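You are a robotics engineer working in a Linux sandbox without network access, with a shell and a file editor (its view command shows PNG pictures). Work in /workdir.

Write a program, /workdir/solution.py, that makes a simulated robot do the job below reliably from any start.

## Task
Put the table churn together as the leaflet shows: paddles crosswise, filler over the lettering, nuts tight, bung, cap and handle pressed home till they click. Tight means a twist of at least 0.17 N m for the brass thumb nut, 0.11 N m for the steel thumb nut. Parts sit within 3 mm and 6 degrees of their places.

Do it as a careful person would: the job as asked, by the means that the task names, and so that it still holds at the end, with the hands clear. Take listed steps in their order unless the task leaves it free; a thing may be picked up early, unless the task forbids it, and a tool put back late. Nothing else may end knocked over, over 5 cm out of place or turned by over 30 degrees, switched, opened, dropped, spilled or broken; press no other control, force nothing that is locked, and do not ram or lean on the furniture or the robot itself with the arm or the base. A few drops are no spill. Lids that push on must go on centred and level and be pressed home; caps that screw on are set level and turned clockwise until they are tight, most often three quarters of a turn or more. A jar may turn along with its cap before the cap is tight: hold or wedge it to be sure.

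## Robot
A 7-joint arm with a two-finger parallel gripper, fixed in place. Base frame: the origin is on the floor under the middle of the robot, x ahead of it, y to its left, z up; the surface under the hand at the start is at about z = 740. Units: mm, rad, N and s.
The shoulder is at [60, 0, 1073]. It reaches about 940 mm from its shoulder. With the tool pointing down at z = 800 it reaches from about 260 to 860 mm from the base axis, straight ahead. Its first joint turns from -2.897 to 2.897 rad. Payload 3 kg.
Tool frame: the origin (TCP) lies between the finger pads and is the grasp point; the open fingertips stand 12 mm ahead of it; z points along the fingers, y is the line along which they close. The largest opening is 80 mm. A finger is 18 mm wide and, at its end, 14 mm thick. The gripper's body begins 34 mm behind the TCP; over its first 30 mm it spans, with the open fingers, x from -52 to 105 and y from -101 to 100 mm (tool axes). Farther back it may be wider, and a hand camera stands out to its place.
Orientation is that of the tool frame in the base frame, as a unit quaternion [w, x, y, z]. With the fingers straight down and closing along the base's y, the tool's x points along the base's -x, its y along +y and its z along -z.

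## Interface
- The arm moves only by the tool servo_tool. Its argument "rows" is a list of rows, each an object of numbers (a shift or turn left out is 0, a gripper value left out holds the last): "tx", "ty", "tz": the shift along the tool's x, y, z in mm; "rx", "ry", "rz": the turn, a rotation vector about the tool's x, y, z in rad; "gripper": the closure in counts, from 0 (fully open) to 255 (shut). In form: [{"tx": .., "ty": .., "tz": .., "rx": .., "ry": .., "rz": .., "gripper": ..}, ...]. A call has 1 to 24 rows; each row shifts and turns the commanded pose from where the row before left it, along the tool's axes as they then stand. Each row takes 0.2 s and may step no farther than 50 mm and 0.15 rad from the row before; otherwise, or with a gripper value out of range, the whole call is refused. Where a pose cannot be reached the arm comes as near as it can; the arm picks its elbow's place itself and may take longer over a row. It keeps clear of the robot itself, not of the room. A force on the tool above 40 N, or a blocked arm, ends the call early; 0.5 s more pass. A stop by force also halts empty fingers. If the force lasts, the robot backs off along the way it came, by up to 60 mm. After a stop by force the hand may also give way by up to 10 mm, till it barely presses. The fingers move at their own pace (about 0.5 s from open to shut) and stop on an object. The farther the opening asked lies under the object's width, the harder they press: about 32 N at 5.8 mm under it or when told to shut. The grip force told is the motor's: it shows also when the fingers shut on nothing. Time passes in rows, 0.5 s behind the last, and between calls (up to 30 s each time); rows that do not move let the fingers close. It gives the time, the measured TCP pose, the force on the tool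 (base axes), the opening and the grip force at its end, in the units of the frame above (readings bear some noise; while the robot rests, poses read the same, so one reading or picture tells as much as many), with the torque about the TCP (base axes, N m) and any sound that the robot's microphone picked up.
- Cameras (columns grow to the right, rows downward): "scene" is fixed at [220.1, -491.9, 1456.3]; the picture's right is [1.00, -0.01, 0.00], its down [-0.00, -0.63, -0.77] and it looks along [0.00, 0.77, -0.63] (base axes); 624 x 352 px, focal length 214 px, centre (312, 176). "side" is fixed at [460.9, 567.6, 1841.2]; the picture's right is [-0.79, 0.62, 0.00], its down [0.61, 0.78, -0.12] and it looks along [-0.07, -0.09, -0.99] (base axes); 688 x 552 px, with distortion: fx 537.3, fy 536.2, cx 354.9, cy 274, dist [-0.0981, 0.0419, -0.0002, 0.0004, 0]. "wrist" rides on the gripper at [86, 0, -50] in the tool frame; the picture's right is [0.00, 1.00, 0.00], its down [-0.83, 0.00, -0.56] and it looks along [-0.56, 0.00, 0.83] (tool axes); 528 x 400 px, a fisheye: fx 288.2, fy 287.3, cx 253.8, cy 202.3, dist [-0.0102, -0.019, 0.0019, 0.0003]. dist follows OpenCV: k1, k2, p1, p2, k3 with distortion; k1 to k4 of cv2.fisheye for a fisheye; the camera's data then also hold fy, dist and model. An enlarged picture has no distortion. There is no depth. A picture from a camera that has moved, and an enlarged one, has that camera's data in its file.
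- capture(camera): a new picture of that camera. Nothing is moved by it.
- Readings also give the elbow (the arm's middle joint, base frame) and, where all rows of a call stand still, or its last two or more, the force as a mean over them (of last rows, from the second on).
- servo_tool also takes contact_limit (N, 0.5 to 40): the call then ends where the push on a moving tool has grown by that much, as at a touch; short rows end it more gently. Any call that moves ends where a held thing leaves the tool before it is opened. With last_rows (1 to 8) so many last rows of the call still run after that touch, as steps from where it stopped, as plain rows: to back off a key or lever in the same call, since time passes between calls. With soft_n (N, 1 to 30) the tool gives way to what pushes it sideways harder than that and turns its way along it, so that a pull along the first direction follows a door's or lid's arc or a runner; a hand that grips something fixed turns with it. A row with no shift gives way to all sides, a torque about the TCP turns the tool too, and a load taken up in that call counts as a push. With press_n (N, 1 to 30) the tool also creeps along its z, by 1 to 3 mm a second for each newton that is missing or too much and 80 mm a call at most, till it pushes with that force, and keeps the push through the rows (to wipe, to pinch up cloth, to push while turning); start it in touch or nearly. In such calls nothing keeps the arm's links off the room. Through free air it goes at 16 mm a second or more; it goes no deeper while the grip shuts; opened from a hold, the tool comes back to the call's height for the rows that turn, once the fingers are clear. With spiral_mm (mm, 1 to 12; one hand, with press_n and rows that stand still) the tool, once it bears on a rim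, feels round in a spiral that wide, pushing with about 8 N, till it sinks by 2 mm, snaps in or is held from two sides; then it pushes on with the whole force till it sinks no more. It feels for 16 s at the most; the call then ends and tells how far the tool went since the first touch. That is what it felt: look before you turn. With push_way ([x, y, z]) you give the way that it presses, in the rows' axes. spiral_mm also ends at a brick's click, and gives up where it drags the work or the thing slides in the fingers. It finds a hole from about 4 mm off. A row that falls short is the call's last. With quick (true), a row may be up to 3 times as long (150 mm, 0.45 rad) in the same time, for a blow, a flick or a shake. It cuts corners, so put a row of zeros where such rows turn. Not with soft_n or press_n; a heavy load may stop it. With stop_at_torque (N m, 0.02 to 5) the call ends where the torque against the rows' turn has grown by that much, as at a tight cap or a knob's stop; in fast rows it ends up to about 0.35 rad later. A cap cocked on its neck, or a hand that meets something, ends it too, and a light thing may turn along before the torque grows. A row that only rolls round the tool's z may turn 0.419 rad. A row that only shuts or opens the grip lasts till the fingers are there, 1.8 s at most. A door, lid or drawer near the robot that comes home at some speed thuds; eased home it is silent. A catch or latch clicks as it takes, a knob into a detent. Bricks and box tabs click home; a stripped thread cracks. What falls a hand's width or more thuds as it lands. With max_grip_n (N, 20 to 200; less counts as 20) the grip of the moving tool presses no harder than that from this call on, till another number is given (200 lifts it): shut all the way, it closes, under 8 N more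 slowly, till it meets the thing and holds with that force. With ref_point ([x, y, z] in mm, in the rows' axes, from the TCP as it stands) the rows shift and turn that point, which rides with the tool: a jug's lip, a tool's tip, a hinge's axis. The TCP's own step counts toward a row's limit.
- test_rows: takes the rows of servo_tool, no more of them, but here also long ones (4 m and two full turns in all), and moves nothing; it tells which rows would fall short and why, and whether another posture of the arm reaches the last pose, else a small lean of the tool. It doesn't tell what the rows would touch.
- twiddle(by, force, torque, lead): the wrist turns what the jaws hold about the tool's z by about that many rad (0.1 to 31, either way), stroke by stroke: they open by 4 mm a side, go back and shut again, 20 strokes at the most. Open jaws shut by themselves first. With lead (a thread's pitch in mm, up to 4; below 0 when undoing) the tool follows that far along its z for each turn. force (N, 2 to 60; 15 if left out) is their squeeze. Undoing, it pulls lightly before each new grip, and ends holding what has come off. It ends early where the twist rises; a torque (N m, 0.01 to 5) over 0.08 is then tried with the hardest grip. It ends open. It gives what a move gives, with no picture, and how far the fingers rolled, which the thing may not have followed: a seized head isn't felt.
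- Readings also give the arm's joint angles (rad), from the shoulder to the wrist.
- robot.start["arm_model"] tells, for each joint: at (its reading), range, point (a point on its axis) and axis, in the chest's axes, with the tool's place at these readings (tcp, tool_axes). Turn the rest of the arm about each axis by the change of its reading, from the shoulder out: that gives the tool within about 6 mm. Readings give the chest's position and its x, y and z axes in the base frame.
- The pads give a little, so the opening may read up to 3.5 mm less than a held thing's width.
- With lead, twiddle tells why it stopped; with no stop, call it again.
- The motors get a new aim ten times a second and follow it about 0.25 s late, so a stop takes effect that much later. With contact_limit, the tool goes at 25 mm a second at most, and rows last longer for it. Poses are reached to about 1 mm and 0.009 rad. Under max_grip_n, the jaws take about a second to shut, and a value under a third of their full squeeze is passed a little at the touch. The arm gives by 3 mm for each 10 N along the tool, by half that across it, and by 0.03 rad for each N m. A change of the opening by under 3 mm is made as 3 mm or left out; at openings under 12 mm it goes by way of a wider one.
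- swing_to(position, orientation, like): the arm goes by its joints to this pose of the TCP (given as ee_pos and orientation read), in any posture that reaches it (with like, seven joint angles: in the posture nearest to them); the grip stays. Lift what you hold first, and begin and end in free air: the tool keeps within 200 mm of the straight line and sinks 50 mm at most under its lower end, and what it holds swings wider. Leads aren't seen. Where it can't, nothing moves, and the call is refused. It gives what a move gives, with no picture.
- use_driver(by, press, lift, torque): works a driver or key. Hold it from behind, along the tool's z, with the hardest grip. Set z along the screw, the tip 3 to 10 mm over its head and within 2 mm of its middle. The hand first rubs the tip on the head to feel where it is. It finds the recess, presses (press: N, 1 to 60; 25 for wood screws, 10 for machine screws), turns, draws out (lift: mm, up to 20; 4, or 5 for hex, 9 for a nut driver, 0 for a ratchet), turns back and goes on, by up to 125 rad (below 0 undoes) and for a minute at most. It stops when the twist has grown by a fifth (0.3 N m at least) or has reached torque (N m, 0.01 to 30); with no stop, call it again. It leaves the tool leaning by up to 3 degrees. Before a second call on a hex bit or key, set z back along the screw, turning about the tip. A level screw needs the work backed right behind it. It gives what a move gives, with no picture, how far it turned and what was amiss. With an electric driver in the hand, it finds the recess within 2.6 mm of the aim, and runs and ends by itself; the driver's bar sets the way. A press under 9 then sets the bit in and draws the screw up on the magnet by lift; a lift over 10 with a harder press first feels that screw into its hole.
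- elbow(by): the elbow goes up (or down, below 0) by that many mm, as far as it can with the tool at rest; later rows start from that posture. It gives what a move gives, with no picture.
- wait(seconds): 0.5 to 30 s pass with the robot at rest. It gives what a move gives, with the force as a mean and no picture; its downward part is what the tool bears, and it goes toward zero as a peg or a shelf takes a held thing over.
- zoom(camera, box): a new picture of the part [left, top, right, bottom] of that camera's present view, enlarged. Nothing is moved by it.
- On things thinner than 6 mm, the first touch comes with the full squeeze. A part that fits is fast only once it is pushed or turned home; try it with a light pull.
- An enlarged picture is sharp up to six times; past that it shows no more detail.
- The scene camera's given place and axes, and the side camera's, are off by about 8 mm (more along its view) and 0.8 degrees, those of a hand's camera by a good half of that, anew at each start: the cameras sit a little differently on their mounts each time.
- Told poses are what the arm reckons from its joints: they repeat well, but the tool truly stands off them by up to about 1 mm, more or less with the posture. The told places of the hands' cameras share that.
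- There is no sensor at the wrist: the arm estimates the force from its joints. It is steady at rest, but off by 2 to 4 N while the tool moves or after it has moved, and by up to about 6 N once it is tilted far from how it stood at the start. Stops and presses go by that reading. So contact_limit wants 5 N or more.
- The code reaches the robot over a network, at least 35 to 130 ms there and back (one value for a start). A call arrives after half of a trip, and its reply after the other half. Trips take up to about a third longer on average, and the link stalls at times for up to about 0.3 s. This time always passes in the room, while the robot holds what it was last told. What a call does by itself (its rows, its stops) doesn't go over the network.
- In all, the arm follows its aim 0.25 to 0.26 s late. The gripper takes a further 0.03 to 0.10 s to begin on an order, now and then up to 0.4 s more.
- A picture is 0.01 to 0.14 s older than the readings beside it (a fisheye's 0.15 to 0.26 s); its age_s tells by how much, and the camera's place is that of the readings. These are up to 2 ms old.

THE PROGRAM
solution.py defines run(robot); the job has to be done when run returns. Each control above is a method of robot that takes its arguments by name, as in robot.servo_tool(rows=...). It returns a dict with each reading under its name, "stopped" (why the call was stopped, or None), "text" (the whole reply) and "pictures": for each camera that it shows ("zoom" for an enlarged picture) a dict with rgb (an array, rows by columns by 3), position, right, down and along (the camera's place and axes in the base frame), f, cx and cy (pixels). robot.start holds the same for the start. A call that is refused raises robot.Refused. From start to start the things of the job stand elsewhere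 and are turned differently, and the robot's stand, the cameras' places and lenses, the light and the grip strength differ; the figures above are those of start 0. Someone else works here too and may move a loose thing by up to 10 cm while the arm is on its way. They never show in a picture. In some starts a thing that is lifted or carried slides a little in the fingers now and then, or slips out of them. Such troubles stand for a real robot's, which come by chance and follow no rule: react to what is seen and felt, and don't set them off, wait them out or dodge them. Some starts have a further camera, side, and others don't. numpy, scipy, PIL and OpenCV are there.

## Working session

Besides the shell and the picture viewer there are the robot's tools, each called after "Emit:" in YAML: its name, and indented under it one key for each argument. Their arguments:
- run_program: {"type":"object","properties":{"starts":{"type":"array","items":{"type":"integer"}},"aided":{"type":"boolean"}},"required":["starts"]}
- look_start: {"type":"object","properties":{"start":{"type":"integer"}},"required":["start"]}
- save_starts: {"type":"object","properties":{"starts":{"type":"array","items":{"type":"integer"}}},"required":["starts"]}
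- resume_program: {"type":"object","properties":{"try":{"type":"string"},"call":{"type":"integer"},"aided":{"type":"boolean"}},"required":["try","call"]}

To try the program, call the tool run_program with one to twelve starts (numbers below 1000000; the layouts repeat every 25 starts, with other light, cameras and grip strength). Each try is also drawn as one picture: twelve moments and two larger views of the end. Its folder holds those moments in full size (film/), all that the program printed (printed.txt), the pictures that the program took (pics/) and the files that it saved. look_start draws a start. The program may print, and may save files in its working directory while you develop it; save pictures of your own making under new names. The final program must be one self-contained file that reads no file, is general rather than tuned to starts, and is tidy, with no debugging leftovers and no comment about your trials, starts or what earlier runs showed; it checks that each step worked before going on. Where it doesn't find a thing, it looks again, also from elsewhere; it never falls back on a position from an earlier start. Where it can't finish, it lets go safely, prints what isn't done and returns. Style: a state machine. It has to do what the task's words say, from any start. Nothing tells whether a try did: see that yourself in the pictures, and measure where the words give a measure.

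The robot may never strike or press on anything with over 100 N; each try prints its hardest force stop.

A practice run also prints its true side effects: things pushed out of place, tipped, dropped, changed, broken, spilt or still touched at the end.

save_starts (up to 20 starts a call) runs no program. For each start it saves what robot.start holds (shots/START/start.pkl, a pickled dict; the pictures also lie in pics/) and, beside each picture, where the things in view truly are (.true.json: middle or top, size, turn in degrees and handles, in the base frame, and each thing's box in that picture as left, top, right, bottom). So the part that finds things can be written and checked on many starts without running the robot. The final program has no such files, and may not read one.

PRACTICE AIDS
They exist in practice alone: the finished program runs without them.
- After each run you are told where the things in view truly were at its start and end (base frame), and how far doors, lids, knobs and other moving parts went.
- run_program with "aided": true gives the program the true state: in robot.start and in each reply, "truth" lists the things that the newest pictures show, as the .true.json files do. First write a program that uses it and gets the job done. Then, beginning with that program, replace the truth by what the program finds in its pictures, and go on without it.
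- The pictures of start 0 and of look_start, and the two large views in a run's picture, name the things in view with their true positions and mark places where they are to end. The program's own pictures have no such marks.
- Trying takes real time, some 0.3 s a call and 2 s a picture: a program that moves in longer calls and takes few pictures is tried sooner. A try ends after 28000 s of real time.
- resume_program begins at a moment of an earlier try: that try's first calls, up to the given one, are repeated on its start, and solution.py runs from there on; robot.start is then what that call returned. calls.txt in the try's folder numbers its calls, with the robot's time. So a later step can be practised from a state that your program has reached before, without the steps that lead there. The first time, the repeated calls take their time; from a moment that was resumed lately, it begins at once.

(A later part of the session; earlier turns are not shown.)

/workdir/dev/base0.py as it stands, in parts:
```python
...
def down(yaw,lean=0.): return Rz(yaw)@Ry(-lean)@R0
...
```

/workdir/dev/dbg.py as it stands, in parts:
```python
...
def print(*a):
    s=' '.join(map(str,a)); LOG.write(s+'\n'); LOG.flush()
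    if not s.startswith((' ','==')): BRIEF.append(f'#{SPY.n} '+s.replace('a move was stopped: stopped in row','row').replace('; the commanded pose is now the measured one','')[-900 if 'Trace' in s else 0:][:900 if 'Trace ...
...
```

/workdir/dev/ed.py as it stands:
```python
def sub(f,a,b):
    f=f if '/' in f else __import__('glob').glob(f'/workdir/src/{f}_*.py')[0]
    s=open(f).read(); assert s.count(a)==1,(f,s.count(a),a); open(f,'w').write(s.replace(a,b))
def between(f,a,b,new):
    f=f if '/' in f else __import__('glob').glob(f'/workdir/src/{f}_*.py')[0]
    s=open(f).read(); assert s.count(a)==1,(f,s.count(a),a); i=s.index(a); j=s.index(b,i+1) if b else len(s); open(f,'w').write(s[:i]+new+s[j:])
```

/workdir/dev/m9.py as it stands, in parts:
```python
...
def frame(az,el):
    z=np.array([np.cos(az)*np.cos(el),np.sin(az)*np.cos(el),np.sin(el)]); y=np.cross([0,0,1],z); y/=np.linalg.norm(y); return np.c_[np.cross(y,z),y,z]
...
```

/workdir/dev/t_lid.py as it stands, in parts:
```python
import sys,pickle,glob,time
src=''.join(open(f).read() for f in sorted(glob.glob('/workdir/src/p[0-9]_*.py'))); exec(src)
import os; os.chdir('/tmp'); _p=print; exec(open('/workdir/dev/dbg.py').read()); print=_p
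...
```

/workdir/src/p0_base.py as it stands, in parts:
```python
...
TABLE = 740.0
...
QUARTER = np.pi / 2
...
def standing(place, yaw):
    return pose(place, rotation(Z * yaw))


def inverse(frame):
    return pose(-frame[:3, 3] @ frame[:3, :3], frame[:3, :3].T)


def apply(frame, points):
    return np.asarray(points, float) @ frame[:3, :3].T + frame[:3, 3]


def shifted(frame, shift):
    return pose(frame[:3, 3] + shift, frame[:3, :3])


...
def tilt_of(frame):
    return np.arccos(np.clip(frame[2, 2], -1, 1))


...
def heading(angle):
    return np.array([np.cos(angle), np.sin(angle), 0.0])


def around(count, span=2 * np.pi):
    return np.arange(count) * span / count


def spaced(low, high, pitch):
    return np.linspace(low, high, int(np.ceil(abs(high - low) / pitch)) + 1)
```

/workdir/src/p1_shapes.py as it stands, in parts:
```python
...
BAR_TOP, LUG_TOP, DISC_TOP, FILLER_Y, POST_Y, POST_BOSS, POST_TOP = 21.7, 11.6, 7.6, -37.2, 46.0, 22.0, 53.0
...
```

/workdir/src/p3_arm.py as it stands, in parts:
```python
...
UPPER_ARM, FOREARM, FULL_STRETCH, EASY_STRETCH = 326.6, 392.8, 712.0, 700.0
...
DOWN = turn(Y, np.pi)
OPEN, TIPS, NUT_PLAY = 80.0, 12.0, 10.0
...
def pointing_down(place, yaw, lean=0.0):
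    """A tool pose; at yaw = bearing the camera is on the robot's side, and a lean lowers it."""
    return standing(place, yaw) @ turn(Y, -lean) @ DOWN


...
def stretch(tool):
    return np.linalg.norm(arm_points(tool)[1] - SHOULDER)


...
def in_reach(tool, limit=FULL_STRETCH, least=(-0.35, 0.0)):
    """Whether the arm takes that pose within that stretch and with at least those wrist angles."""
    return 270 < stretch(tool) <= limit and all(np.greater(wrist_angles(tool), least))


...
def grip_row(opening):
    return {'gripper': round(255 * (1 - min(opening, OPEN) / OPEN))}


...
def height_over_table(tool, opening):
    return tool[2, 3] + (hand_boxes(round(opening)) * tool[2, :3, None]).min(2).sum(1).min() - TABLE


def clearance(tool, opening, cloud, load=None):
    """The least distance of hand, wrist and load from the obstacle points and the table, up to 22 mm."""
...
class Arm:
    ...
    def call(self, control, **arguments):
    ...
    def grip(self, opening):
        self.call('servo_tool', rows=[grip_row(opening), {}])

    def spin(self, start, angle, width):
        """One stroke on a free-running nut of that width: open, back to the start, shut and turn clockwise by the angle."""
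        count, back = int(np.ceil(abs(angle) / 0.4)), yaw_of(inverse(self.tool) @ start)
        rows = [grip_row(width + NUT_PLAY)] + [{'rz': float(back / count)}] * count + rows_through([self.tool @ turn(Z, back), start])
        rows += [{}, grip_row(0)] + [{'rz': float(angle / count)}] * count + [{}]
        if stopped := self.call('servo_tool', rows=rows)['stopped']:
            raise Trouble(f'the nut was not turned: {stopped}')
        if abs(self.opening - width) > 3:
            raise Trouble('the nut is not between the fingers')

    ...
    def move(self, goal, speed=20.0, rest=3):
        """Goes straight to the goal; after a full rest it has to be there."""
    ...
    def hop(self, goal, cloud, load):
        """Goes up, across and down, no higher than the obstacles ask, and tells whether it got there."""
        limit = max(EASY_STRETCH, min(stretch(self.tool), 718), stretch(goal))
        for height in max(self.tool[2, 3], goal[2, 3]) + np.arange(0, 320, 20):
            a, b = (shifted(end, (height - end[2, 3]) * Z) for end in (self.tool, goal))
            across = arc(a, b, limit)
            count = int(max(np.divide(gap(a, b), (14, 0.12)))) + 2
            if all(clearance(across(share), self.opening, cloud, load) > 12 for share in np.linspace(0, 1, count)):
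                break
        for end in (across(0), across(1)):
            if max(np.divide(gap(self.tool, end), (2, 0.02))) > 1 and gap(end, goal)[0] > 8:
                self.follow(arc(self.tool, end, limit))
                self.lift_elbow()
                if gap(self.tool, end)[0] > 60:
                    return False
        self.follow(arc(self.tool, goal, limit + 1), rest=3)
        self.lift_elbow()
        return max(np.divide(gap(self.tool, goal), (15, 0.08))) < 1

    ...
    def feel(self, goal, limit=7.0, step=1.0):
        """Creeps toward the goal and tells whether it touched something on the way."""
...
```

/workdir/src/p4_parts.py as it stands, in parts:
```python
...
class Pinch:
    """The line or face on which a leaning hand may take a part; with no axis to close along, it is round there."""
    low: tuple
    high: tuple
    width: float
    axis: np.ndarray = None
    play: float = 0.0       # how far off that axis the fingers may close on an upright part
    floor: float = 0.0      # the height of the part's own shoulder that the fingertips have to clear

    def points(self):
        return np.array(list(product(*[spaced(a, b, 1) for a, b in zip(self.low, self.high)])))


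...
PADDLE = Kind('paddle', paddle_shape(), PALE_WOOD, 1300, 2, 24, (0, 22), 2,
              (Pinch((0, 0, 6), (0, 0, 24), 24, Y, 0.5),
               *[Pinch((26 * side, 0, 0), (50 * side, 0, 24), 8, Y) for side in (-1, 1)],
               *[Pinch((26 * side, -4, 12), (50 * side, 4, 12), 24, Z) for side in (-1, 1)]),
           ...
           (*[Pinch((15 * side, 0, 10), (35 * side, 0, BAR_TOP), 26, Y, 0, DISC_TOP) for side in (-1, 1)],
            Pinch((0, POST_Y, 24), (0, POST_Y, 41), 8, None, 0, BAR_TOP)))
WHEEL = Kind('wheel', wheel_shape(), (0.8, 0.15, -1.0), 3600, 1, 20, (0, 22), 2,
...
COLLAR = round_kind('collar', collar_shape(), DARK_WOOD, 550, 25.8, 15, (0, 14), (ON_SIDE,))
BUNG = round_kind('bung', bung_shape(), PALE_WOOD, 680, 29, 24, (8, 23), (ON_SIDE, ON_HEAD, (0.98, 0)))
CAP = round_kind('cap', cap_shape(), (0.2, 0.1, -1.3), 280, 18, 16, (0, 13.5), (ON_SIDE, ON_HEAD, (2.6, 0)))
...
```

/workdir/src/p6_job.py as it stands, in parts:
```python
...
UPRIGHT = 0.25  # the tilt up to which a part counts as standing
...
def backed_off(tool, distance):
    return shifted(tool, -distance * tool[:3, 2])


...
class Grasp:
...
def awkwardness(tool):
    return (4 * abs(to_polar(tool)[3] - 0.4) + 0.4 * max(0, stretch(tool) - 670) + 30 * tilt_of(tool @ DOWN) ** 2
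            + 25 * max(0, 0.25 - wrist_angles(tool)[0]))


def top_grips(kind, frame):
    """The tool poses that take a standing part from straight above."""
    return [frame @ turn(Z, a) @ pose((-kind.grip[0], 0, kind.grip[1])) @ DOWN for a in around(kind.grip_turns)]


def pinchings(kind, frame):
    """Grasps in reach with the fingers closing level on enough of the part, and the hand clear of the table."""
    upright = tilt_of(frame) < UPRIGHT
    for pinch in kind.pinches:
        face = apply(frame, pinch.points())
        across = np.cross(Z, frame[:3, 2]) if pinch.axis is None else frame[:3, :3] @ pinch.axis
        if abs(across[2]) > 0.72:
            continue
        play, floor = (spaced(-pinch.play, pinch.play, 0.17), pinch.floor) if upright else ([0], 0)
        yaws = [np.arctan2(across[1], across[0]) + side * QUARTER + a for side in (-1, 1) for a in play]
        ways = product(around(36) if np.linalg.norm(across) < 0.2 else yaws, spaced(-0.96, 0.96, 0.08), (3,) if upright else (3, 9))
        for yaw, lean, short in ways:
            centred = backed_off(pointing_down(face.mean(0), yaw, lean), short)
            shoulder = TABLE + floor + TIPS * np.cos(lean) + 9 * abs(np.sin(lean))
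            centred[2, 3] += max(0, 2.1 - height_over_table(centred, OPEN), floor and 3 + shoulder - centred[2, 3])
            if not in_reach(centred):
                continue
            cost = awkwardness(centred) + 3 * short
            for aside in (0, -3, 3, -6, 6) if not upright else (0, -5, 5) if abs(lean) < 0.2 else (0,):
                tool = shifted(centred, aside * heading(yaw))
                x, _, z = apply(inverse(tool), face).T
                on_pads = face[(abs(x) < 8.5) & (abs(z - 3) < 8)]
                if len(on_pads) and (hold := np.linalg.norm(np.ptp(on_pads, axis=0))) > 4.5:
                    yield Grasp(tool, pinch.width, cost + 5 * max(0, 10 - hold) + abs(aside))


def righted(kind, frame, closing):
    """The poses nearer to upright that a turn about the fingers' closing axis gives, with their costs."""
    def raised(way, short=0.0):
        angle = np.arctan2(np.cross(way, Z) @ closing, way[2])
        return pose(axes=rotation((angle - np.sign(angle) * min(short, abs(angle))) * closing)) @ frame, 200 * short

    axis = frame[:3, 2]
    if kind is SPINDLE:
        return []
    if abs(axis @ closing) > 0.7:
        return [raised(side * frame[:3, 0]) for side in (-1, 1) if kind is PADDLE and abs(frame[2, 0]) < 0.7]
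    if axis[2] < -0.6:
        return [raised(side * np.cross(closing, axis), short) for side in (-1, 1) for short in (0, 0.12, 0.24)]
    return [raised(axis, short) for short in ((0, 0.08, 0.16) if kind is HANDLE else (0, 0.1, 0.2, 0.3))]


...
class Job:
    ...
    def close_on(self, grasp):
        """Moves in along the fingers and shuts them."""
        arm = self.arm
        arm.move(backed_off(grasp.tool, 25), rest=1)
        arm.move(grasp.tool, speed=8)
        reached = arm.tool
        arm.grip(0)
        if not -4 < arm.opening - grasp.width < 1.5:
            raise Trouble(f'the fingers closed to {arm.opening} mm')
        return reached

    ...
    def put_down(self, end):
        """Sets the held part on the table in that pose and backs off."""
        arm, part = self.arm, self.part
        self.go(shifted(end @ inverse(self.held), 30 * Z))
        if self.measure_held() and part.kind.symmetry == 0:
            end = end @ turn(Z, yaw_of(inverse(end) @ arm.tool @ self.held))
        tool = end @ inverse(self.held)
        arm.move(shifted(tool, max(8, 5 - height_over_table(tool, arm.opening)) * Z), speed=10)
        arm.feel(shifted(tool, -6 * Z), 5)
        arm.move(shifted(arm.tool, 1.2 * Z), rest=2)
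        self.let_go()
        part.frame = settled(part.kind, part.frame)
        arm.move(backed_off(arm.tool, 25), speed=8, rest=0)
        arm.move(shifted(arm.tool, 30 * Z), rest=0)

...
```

View /workdir/dev/m.png

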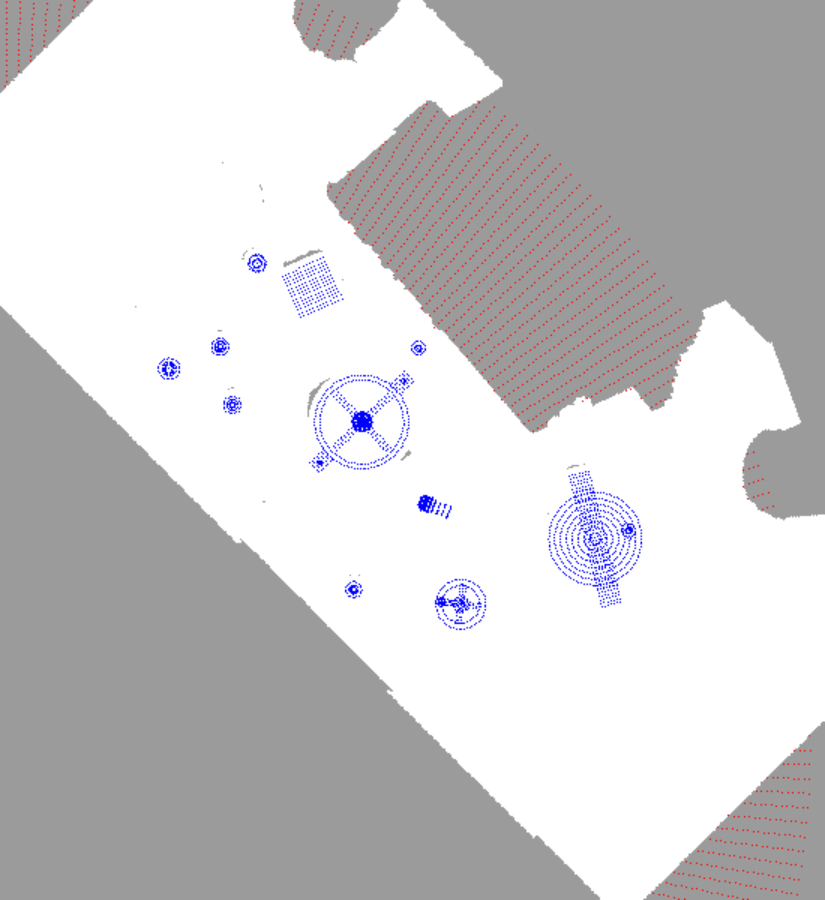

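```bash
cd /workdir/dev; cat > e10.py <<'E'
from ed import *
between('p6','def pinchings(kind, frame):','def righted(','''def pinchings(kind, frame):
    """Grasps in reach with the fingers closing level on enough of the part, and the hand clear of the table.

    The part's top edge is kept away from the pads' rear end, where the shutting jaws would wedge it down.
    """
    upright = tilt_of(frame) < UPRIGHT
    for pinch in kind.pinches:
        face = apply(frame, pinch.points())
        across = np.cross(Z, frame[:3, 2]) if pinch.axis is None else frame[:3, :3] @ pinch.axis
        if abs(across[2]) > 0.72:
            continue
        play, floor = (spaced(-pinch.play, pinch.play, 0.17), pinch.floor) if upright else ([0], 0)
        yaws = [(np.arctan2(across[1], across[0]) + side * QUARTER + a, abs(a)) for side in (-1, 1) for a in play]
        yaws = [(a, 0) for a in around(36)] if np.linalg.norm(across) < 0.2 else yaws
        for (yaw, askew), lean, short in product(yaws, spaced(-0.96, 0.96, 0.08), (3,) if upright else (3, 9)):
            centred = backed_off(pointing_down(face.mean(0), yaw, lean), short)
            shoulder = frame[2, 3] + floor + TIPS * np.cos(lean) + 9 * abs(np.sin(lean))
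            centred[2, 3] += max(0, 2.1 - height_over_table(centred, OPEN), floor and 3 + shoulder - centred[2, 3])
            if not in_reach(centred):
                continue
            cost = awkwardness(centred) + 3 * short + 15 * askew
            for aside in (0, -3, 3, -6, 6) if not upright else (0, -5, 5) if abs(lean) < 0.2 else (0,):
                tool = shifted(centred, aside * heading(yaw))
                x, _, z = apply(inverse(tool), face).T
                on_pads = face[(abs(x) < 8.5) & (abs(z - 3) < 8)]
                if len(on_pads) and (hold := np.linalg.norm(np.ptp(on_pads, axis=0))) > 4.5:
                    yield Grasp(tool, pinch.width, cost + 5 * max(0, 10 - hold) + abs(aside))


''')
sub('p4','Pinch((0, POST_Y, 24), (0, POST_Y, 41), 8, None, 0, BAR_TOP)','Pinch((0, POST_Y, 24), (0, POST_Y, 41), 8, None, 0, POST_BOSS)')
E
python3 e10.py; python3 t_lid.py 056_start127 1 | head -5; cat > t_dep.py <<'E'
src=''.join(open(f).read() for f in sorted(__import__('glob').glob('/workdir/src/p[0-9]_*.py'))); exec(src)
# depth of the part's rearmost point near the pads' faces
def behind(kind,F,tool,w):
    P=apply(inverse(tool)@F,DENSE[kind.name]); m=(abs(P[:,0])<9.5)&(abs(P[:,1])>w/2-1.6)&(abs(P[:,1])<w/2+3)&(P[:,2]<12)
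    return -P[m,2].min() if m.any() else np.nan
KS=[k for k in list(globals().values()) if isinstance(k,Kind) and k.width]
DENSE={k.name:k.shape.cloud for k in KS}
for k in KS:
    F=standing((600,0,TABLE),0.3)
    print(k.name,'high',k.shape.high.round(1),'top grip',round(behind(k,F,top_grips(k,F)[0],k.width),1),end=' | pinch by lean: ')
    D={}
    for g in pinchings(k,F): D.setdefault((g.width,round(np.degrees(tilt_of(g.tool@DOWN))/14)*14),[]).append(behind(k,F,g.tool,g.width))
    print({a:(round(np.nanmin(b),1),round(np.nanmax(b),1)) for a,b in sorted(D.items())}.__repr__().replace('np.float64',''))
E
python3 t_dep.py 2>&1 | grep -v Warn; ls ../shots | head -50 | tr '\n' ' '; head -c 900 lay.py
```

```text
call 346 [853.7  281.42 740.47] yaw -76.1 tilt 0.0 out 842 bearing 20
 pinchings 16 free 7
  w 8 cost 43 lean 41 tw 0.0 str 711 690 scen 13.3 things 13.3 self 3.0
  w 8 cost 44 lean 41 tw -0.2 str 712 691 scen 13.3 things 13.3 self 3.0
  w 8 cost 48 lean 46 tw 0.2 str 710 689 scen 5.2 things 5.2 self 0.0
spindle high [  9.5   9.5 152. ] top grip 8.0 | pinch by lean: {(12.5, 0): ((12.6), (83.5)), (12.5, 14): ((12.0), (83.5)), (12.5, 28): ((10.7), (32.2)), (12.5, 42): ((4.9), (17.0)), (12.5, 56): ((1.5), (11.2))}
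paddle high [50. 12. 24.] top grip 2.0 | pinch by lean: {(8, 0): ((9.0), (9.6)), (8, 14): ((9.5), (11.1)), (8, 28): ((11.0), (11.9)), (8, 42): ((-1.4), (19.9)), (8, 56): ((10.7), (20.6)), (24, 0): ((5.9), (6.8)), (24, 14): ((5.7), (9.1)), (24, 28): ((6.6), (12.9)), (24, 42): ((-3.6), (19.3)), (24, 56): ((4.0), (19.9))}
lid high [90.  61.8 53. ] top grip 0.2 | pinch by lean: {(8, 0): ((14.9), (16.0)), (8, 14): ((12.8), (15.5)), (8, 28): ((10.2), (12.5)), (8, 42): ((3.1), (10.3)), (8, 56): ((2.2), (3.8)), (26, 0): ((-1.1), (-0.9)), (26, 14): ((-1.2), (-0.8)), (26, 28): ((-1.0), (0.1)), (26, 42): ((-5.8), (4.2)), (26, 56): ((5.0), (6.6))}
wheel high [33.6 33.  39.2] top grip -2.3 | pinch by lean: {(20, 0): ((-2.6), (-1.8)), (20, 14): ((-3.3), (-1.6)), (20, 28): ((-2.9), (23.1)), (20, 42): ((-2.4), (29.6)), (20, 56): ((-1.4), (30.5))}
pinion high [11.5 11.5 20. ] top grip -2.0 | pinch by lean: {(21, 0): ((-3.9), (-2.9)), (21, 14): ((-4.6), (-2.8)), (21, 28): ((-4.4), (-2.9)), (21, 42): ((-4.1), (-1.6)), (21, 56): ((-3.0), (-0.5))}
brass nut high [11.4 11.4 14. ] top grip -2.0 | pinch by lean: {(22.3, 0): ((-0.8), (-0.0)), (22.3, 14): ((-1.5), (0.1)), (22.3, 28): ((-1.2), (-0.1)), (22.3, 42): ((-0.9), (0.9)), (22.3, 56): ((-1.2), (1.3))}
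steel nut high [10.4 10.3 12. ] top grip -3.0 | pinch by lean: {(20.3, 0): ((-2.8), (-2.0)), (20.3, 14): ((-3.5), (-1.9)), (20.3, 28): ((-3.0), (-2.0)), (20.3, 42): ((-2.6), (-0.7)), (20.3, 56): ((-2.4), (-0.2))}
collar high [12.9 12.8 14. ] top grip -1.0 | pinch by lean: {(25.8, 0): ((-0.8), (-0.0)), (25.8, 14): ((-1.5), (0.1)), (25.8, 28): ((-1.1), (-0.1)), (25.8, 42): ((-0.8), (0.9)), (25.8, 56): ((-1.0), (1.3))}
bung high [13.9 13.9 23.4] top grip -0.6 | pinch by lean: {(29, 0): ((4.7), (5.7)), (29, 14): ((4.5), (6.4)), (29, 28): ((5.3), (6.4)), (29, 42): ((-4.4), (6.4)), (29, 56): ((3.1), (6.0))}
cap high [ 9.   9.  16.5] top grip -2.4 | pinch by lean: {(18, 0): ((-1.4), (-0.4)), (18, 14): ((-2.2), (-0.3)), (18, 28): ((-2.2), (-1.2)), (18, 42): ((-2.1), (-0.3)), (18, 56): ((-2.7), (0.1))}
handle high [10.4 10.3 41.5] top grip 4.5 | pinch by lean: {(21, 0): ((5.6), (6.5)), (21, 14): ((5.1), (7.0)), (21, 28): ((4.7), (6.1)), (21, 42): ((-0.5), (5.5)), (21, 56): ((2.6), (4.7))}
0 1 10 11 12 13 14 15 16 17 18 19 2 20 21 22 23 24 3 4 5 6 7 8 9 import pickle, json, glob, numpy as np
def layout(s):
    st=pickle.load(open(f'/workdir/shots/{s}/start.pkl','rb')); th={}
    for f in glob.glob(f'/workdir/shots/{s}/pics/*.true.json'):
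        for t in json.load(open(f))['things']: th[(t['name'],tuple(t['centre']))]=t
    return st,list(th.values())
NAMES={'churn crock':'crock','churn spindle':'spindle','churn paddle':'paddle','paddle collar':'collar','churn lid':'lid','churn pinion':'pinion','crank wheel':'wheel','brass thumb nut':'brass nut','spindle cap':'cap','steel thumb nut':'steel nut','crank handle':'handle','filler bung':'bung','spindle holder':'spindle holder'}
if __name__=='__main__':
  for s in range(25):
    st,T=layout(s); p=st['ee_pos']; b0=np.degrees(np.arctan2(p[1],p[0]-60))
    P=np.array([t['centre'] for t in T if t['name'] in NAMES]); B=np.degrees(np.arctan2(P[:,1],P[:,0]-60))
    o=[(t['name'][:12],round(np.hypot(
```

```bash
cd /workdir/dev; cat > e11.py <<'E'
from ed import *
sub('p6','''    """Grasps in reach with the fingers closing level on enough of the part, and the hand clear of the table.

    The part's top edge is kept away from the pads' rear end, where the shutting jaws would wedge it down.
    """
''','''    """Grasps in reach with the fingers closing level on enough of the part, and the hand clear of the table."""
''')
sub('p4','''    """The line or face on which a leaning hand may take a part; with no axis to close along, it is round there."""
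''','''    """The line or face on which a leaning hand may take a part; with no axis to close along, it is round there.

    It lies high enough to keep the part's top edge off the pads' rear end, where the shutting jaws would wedge it down.
    """
''')
sub('p4','(Pinch((0, 0, 6), (0, 0, 24), 24, Y, 0.5),','(Pinch((0, 0, 13), (0, 0, 24), 24, Y, 0.5),')
sub('p4','Pinch((26 * side, 0, 0), (50 * side, 0, 24), 8, Y)','Pinch((26 * side, 0, 13), (50 * side, 0, 24), 8, Y)')
sub('p4','29, 24, (8, 23),','29, 24, (12, 23),')
sub('p3','''    def spin(self''','''    def clasp(self):
        """Shuts the jaws gently on a part, and only then with their full squeeze."""
        for force in (20.0, 200.0):
            self.call('servo_tool', rows=[grip_row(0), {}], max_grip_n=force)

    def spin(self''')
sub('p6','''        reached = arm.tool
        arm.grip(0)
''','''        reached = arm.tool
        arm.clasp()
''')
sub('p6','''        """Sets the held part on the table in that pose and backs off."""''','''        """Sets the held part on the table in that pose and backs off; it feels all the way down, as the part may hang lower."""''')
sub('p6','''        arm.move(shifted(tool, max(8, 5 - height_over_table(tool, arm.opening)) * Z), speed=10)
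        arm.feel(shifted(tool, -6 * Z), 5)
''','''        if arm.feel(shifted(tool, max(8, 5 - height_over_table(tool, arm.opening)) * Z), 9, 2.5):
            arm.move(shifted(arm.tool, 5 * Z), rest=2)
        arm.feel(shifted(tool, -6 * Z), 5)
''')
sub('p3','''            if all(clearance(across(share), self.opening, cloud, load) > 12 for share in np.linspace(0, 1, count)):''','''            if all(clearance(across(share), self.opening, cloud, load) > room for share in np.linspace(0, 1, count)):''')
sub('p3','''        limit = max(EASY_STRETCH, min(stretch(self.tool), 718), stretch(goal))
''','''        limit, room = max(EASY_STRETCH, min(stretch(self.tool), 718), stretch(goal)), 12 if load is None else 12.9
''')
E
grep -n "def fit\b\|def fit(" -A42 ../src/p2_vision.py | cut -c1-180; grep -n "def locate" -A26 ../src/p2_vision.py | cut -c1-180; grep -n "def __init__" -A14 ../src/p2_vision.py | cut -c1-180
```

```text
124:def fit(views, shape, frame, spread, others=(), pivot=None, prior=None, radii=(6, 4, 3, 2)):
125-    """Refines a pose; spread tells how far it may shift and turn from the prior in the pivot's axes."""
126-    prior = frame if prior is None else prior
127-    pivot = pose(prior[:3, 3]) if pivot is None else pivot
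128-    for radius in radii:
129-        blocks = [view.equations(shape, frame, others, radius, pivot) for view in views]
130-        frame = rigid(nudge(pivot, solve(blocks, departure(frame, prior, pivot), spread, radius)) @ frame)
131-    return frame, agreement([view.equations(shape, frame, others, 3, pivot) for view in views])
132-
133-
134-def search(view, shape, starts, reach, ways, others, count, cells=12):
135-    """The likeliest poses among the starts, each shifted by up to reach along the two ways."""
136-    scale = view.scale(apply(starts[0], shape.middle))
137-    pitch = max(min(reach / cells, 3.0), 1.5 / scale)
138-    maps = view.edge_maps(int(np.clip(round(0.6 * pitch * scale), 1, 8)))
139-    line = pitch * np.arange(-round(reach / pitch), round(reach / pitch) + 1)
140-    shifts = np.stack(np.meshgrid(line, line), -1).reshape(-1, 2) @ np.array(ways)
141-    found = []
142-    for start in starts:
143-        points, _, normals = view.edges(shape, start, others)
144-        if len(points) < 8:
145-            continue
146-        every = len(points) // 160 + 1
147-        bins = np.round(np.arctan2(normals[::every, 1], normals[::every, 0]) * 12 / np.pi).astype(int) % 12
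148-        pixels = np.round(view.project(points[::every] + shifts[:, None])).astype(int)
149-        pixels = np.clip(pixels, 0, np.array(maps.shape[:0:-1]) - 1)
150-        scores = maps[bins, pixels[..., 1], pixels[..., 0]].mean(1)
151-        for _ in range(2):
152-            best = scores.argmax()
153-            found.append((scores[best], shifted(start, shifts[best])))
154-            scores[np.linalg.norm(shifts - shifts[best], axis=1) < 2.5 * pitch] = -1
155-    return [frame for _, frame in sorted(found, key=lambda item: -item[0])[:count]]
156-
157-
158-def locate(views, shape, starts, reach, spread=ON_TABLE, others=(), ways=(X, Y), count=3, **options):
159-    """Searches the first view, fits in all of them and gives the best pose with its agreement."""
160-    guesses = search(views[0], shape, starts, reach, ways, others, count)
161-    fits = [fit(views, shape, guess, spread, others, **options) for guess in guesses]
162-    return max(fits, key=lambda item: item[1], default=(starts[0], 0.0))
163-
164-
165-def pad_view(views):
166-    """From pictures of one framing: the dark finger pads alone, with all that is lighter wiped out."""
158:def locate(views, shape, starts, reach, spread=ON_TABLE, others=(), ways=(X, Y), count=3, **options):
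159-    """Searches the first view, fits in all of them and gives the best pose with its agreement."""
160-    guesses = search(views[0], shape, starts, reach, ways, others, count)
161-    fits = [fit(views, shape, guess, spread, others, **options) for guess in guesses]
162-    return max(fits, key=lambda item: item[1], default=(starts[0], 0.0))
163-
164-
165-def pad_view(views):
166-    """From pictures of one framing: the dark finger pads alone, with all that is lighter wiped out."""
167-    view = copy.copy(views[0])
168-    lightest = np.max([v.image for v in views], 0).mean(2, keepdims=True)
169-    view.image, view._maps = np.minimum(lightest, 0.75 * np.median(lightest)).repeat(3, 2), {}
170-    return view
171-
172-
173-def calibrate_on_pads(view):
174-    """Shifts the camera's mount till the finger pads show where they are."""
175-    starts = [shifted(view.tool, depth * view.camera[:3, 2]) for depth in spaced(-14, 14, 2)]
176-    hand, agreed = locate([view], view.hand, starts, 12, (FREE,) * 3 + (FIXED,) * 3, (), view.camera[:3, :2].T, 6, radii=(3, 2, 2))
177-    if agreed > SURE:
178-        view.mount[:3, 3] -= apply(inverse(view.tool), hand[:3, 3])
179-    return agreed > SURE
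180-
181-
182-def calibrate(views, pads, shape, frame):
183-    """Refines the camera's mount from views of one standing thing and of the finger pads."""
184-    mount, first, start = pads.mount, pads.mount.copy(), frame
11:    def __init__(self, picture, tool, opening, mount, load=None):
12-        self.image = picture['rgb'].astype(np.float32)
13-        self.focal, self.centre = picture['f'], np.array([picture['cx'], picture['cy']]) - 0.5
14-        self.tool, self.mount, self.hand = tool, mount, hand_shape(round(opening, 1))
15-        self.blinds = [(self.hand, tool)] + ([(load[0], tool @ load[1])] if load else [])
16-        self._maps = {}
17-
18-    @property
19-    def camera(self):
20-        return self.tool @ self.mount
21-
22-    def project(self, points):
23-        seen = apply(inverse(self.camera), points)
24-        return seen[..., :2] / np.maximum(seen[..., 2:], 1.0) * self.focal + self.centre
25-
```

```bash
cd /workdir/dev; ls; cat e11.py; wc -l ../src/*
```

```text
base0.py
build.py
cheat.py
clean_v1.py
clean_v2.py
corr5.npy
corr5_bak.npy
dbg.py
drift.py
drop.py
e1.py
e10.py
e11.py
e2.py
e3.py
e4.py
e5.py
e6.py
e7.py
e8.py
e9.py
ed.py
falls.py
hd.py
jam.py
lay.py
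lean.py
lib.py
libold.py
lint.py
m.png
m1.py
m10.py
m11.py
m114.png
m115.png
m2.py
m3.py
m4.py
m5.py
m6.py
m7.py
m8.py
m9.py
meas_lib.py
mount0.npy
mount_009_start0.npy
mount_009_start8.npy
nuts.py
o1.txt
o2.txt
plan.py
post.npy
probe.py
qs.py
r1.py
r2.py
r3.py
r4.py
r5.py
r6.py
real.py
realold.py
runs.txt
src_bak1
src_bak2
src_bak3
src_bak4
src_bak5
src_bak6
src_bak7
src_bak8
src_bak9
t1.py
t2.py
t3.py
t4.py
t5.py
t_c59.py
t_cap.py
t_conf.py
t_dep.py
t_drop.py
t_dry.py
t_f3.py
t_f4.py
t_f5.py
t_fa.py
t_foot.py
t_foot2.py
t_hop.py
t_lean.py
t_lid.py
t_ls.py
t_ls2.py
t_ls3.py
t_ls4.py
t_ly.py
t_n57.py
t_n57b.py
t_n57c.py
t_n57d.py
t_pin.py
t_pin2.py
t_pin3.py
t_pin4.py
t_post.py
t_post2.py
t_post3.py
t_s39.py
t_s39b.py
t_seq.py
t_sp.py
t_sp2.py
t_st.py
tu1.py
tu2.py
tune.py
views.py
w1.py
w2.py
x1.py
x2.py
x3.py
x4.py
x5.py
x6.py
zm.py
from ed import *
sub('p6','''    """Grasps in reach with the fingers closing level on enough of the part, and the hand clear of the table.

    The part's top edge is kept away from the pads' rear end, where the shutting jaws would wedge it down.
    """
''','''    """Grasps in reach with the fingers closing level on enough of the part, and the hand clear of the table."""
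''')
sub('p4','''    """The line or face on which a leaning hand may take a part; with no axis to close along, it is round there."""
''','''    """The line or face on which a leaning hand may take a part; with no axis to close along, it is round there.

    It lies high enough to keep the part's top edge off the pads' rear end, where the shutting jaws would wedge it down.
    """
''')
sub('p4','(Pinch((0, 0, 6), (0, 0, 24), 24, Y, 0.5),','(Pinch((0, 0, 13), (0, 0, 24), 24, Y, 0.5),')
sub('p4','Pinch((26 * side, 0, 0), (50 * side, 0, 24), 8, Y)','Pinch((26 * side, 0, 13), (50 * side, 0, 24), 8, Y)')
sub('p4','29, 24, (8, 23),','29, 24, (12, 23),')
sub('p3','''    def spin(self''','''    def clasp(self):
        """Shuts the jaws gently on a part, and only then with their full squeeze."""
        for force in (20.0, 200.0):
            self.call('servo_tool', rows=[grip_row(0), {}], max_grip_n=force)

    def spin(self''')
sub('p6','''        reached = arm.tool
        arm.grip(0)
''','''        reached = arm.tool
        arm.clasp()
''')
sub('p6','''        """Sets the held part on the table in that pose and backs off."""''','''        """Sets the held part on the table in that pose and backs off; it feels all the way down, as the part may hang lower."""''')
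sub('p6','''        arm.move(shifted(tool, max(8, 5 - height_over_table(tool, arm.opening)) * Z), speed=10)
        arm.feel(shifted(tool, -6 * Z), 5)
''','''        if arm.feel(shifted(tool, max(8, 5 - height_over_table(tool, arm.opening)) * Z), 9, 2.5):
            arm.move(shifted(arm.tool, 5 * Z), rest=2)
        arm.feel(shifted(tool, -6 * Z), 5)
''')
sub('p3','''            if all(clearance(across(share), self.opening, cloud, load) > 12 for share in np.linspace(0, 1, count)):''','''            if all(clearance(across(share), self.opening, cloud, load) > room for share in np.linspace(0, 1, count)):''')
sub('p3','''        limit = max(EASY_STRETCH, min(stretch(self.tool), 718), stretch(goal))
''','''        limit, room = max(EASY_STRETCH, min(stretch(self.tool), 718), stretch(goal)), 12 if load is None else 12.9
''')
   109 ../src/p0_base.py
   301 ../src/p1_shapes.py
   198 ../src/p2_vision.py
   297 ../src/p3_arm.py
   136 ../src/p4_parts.py
   146 ../src/p5_table.py
  1012 ../src/p6_job.py
  2199 total
```

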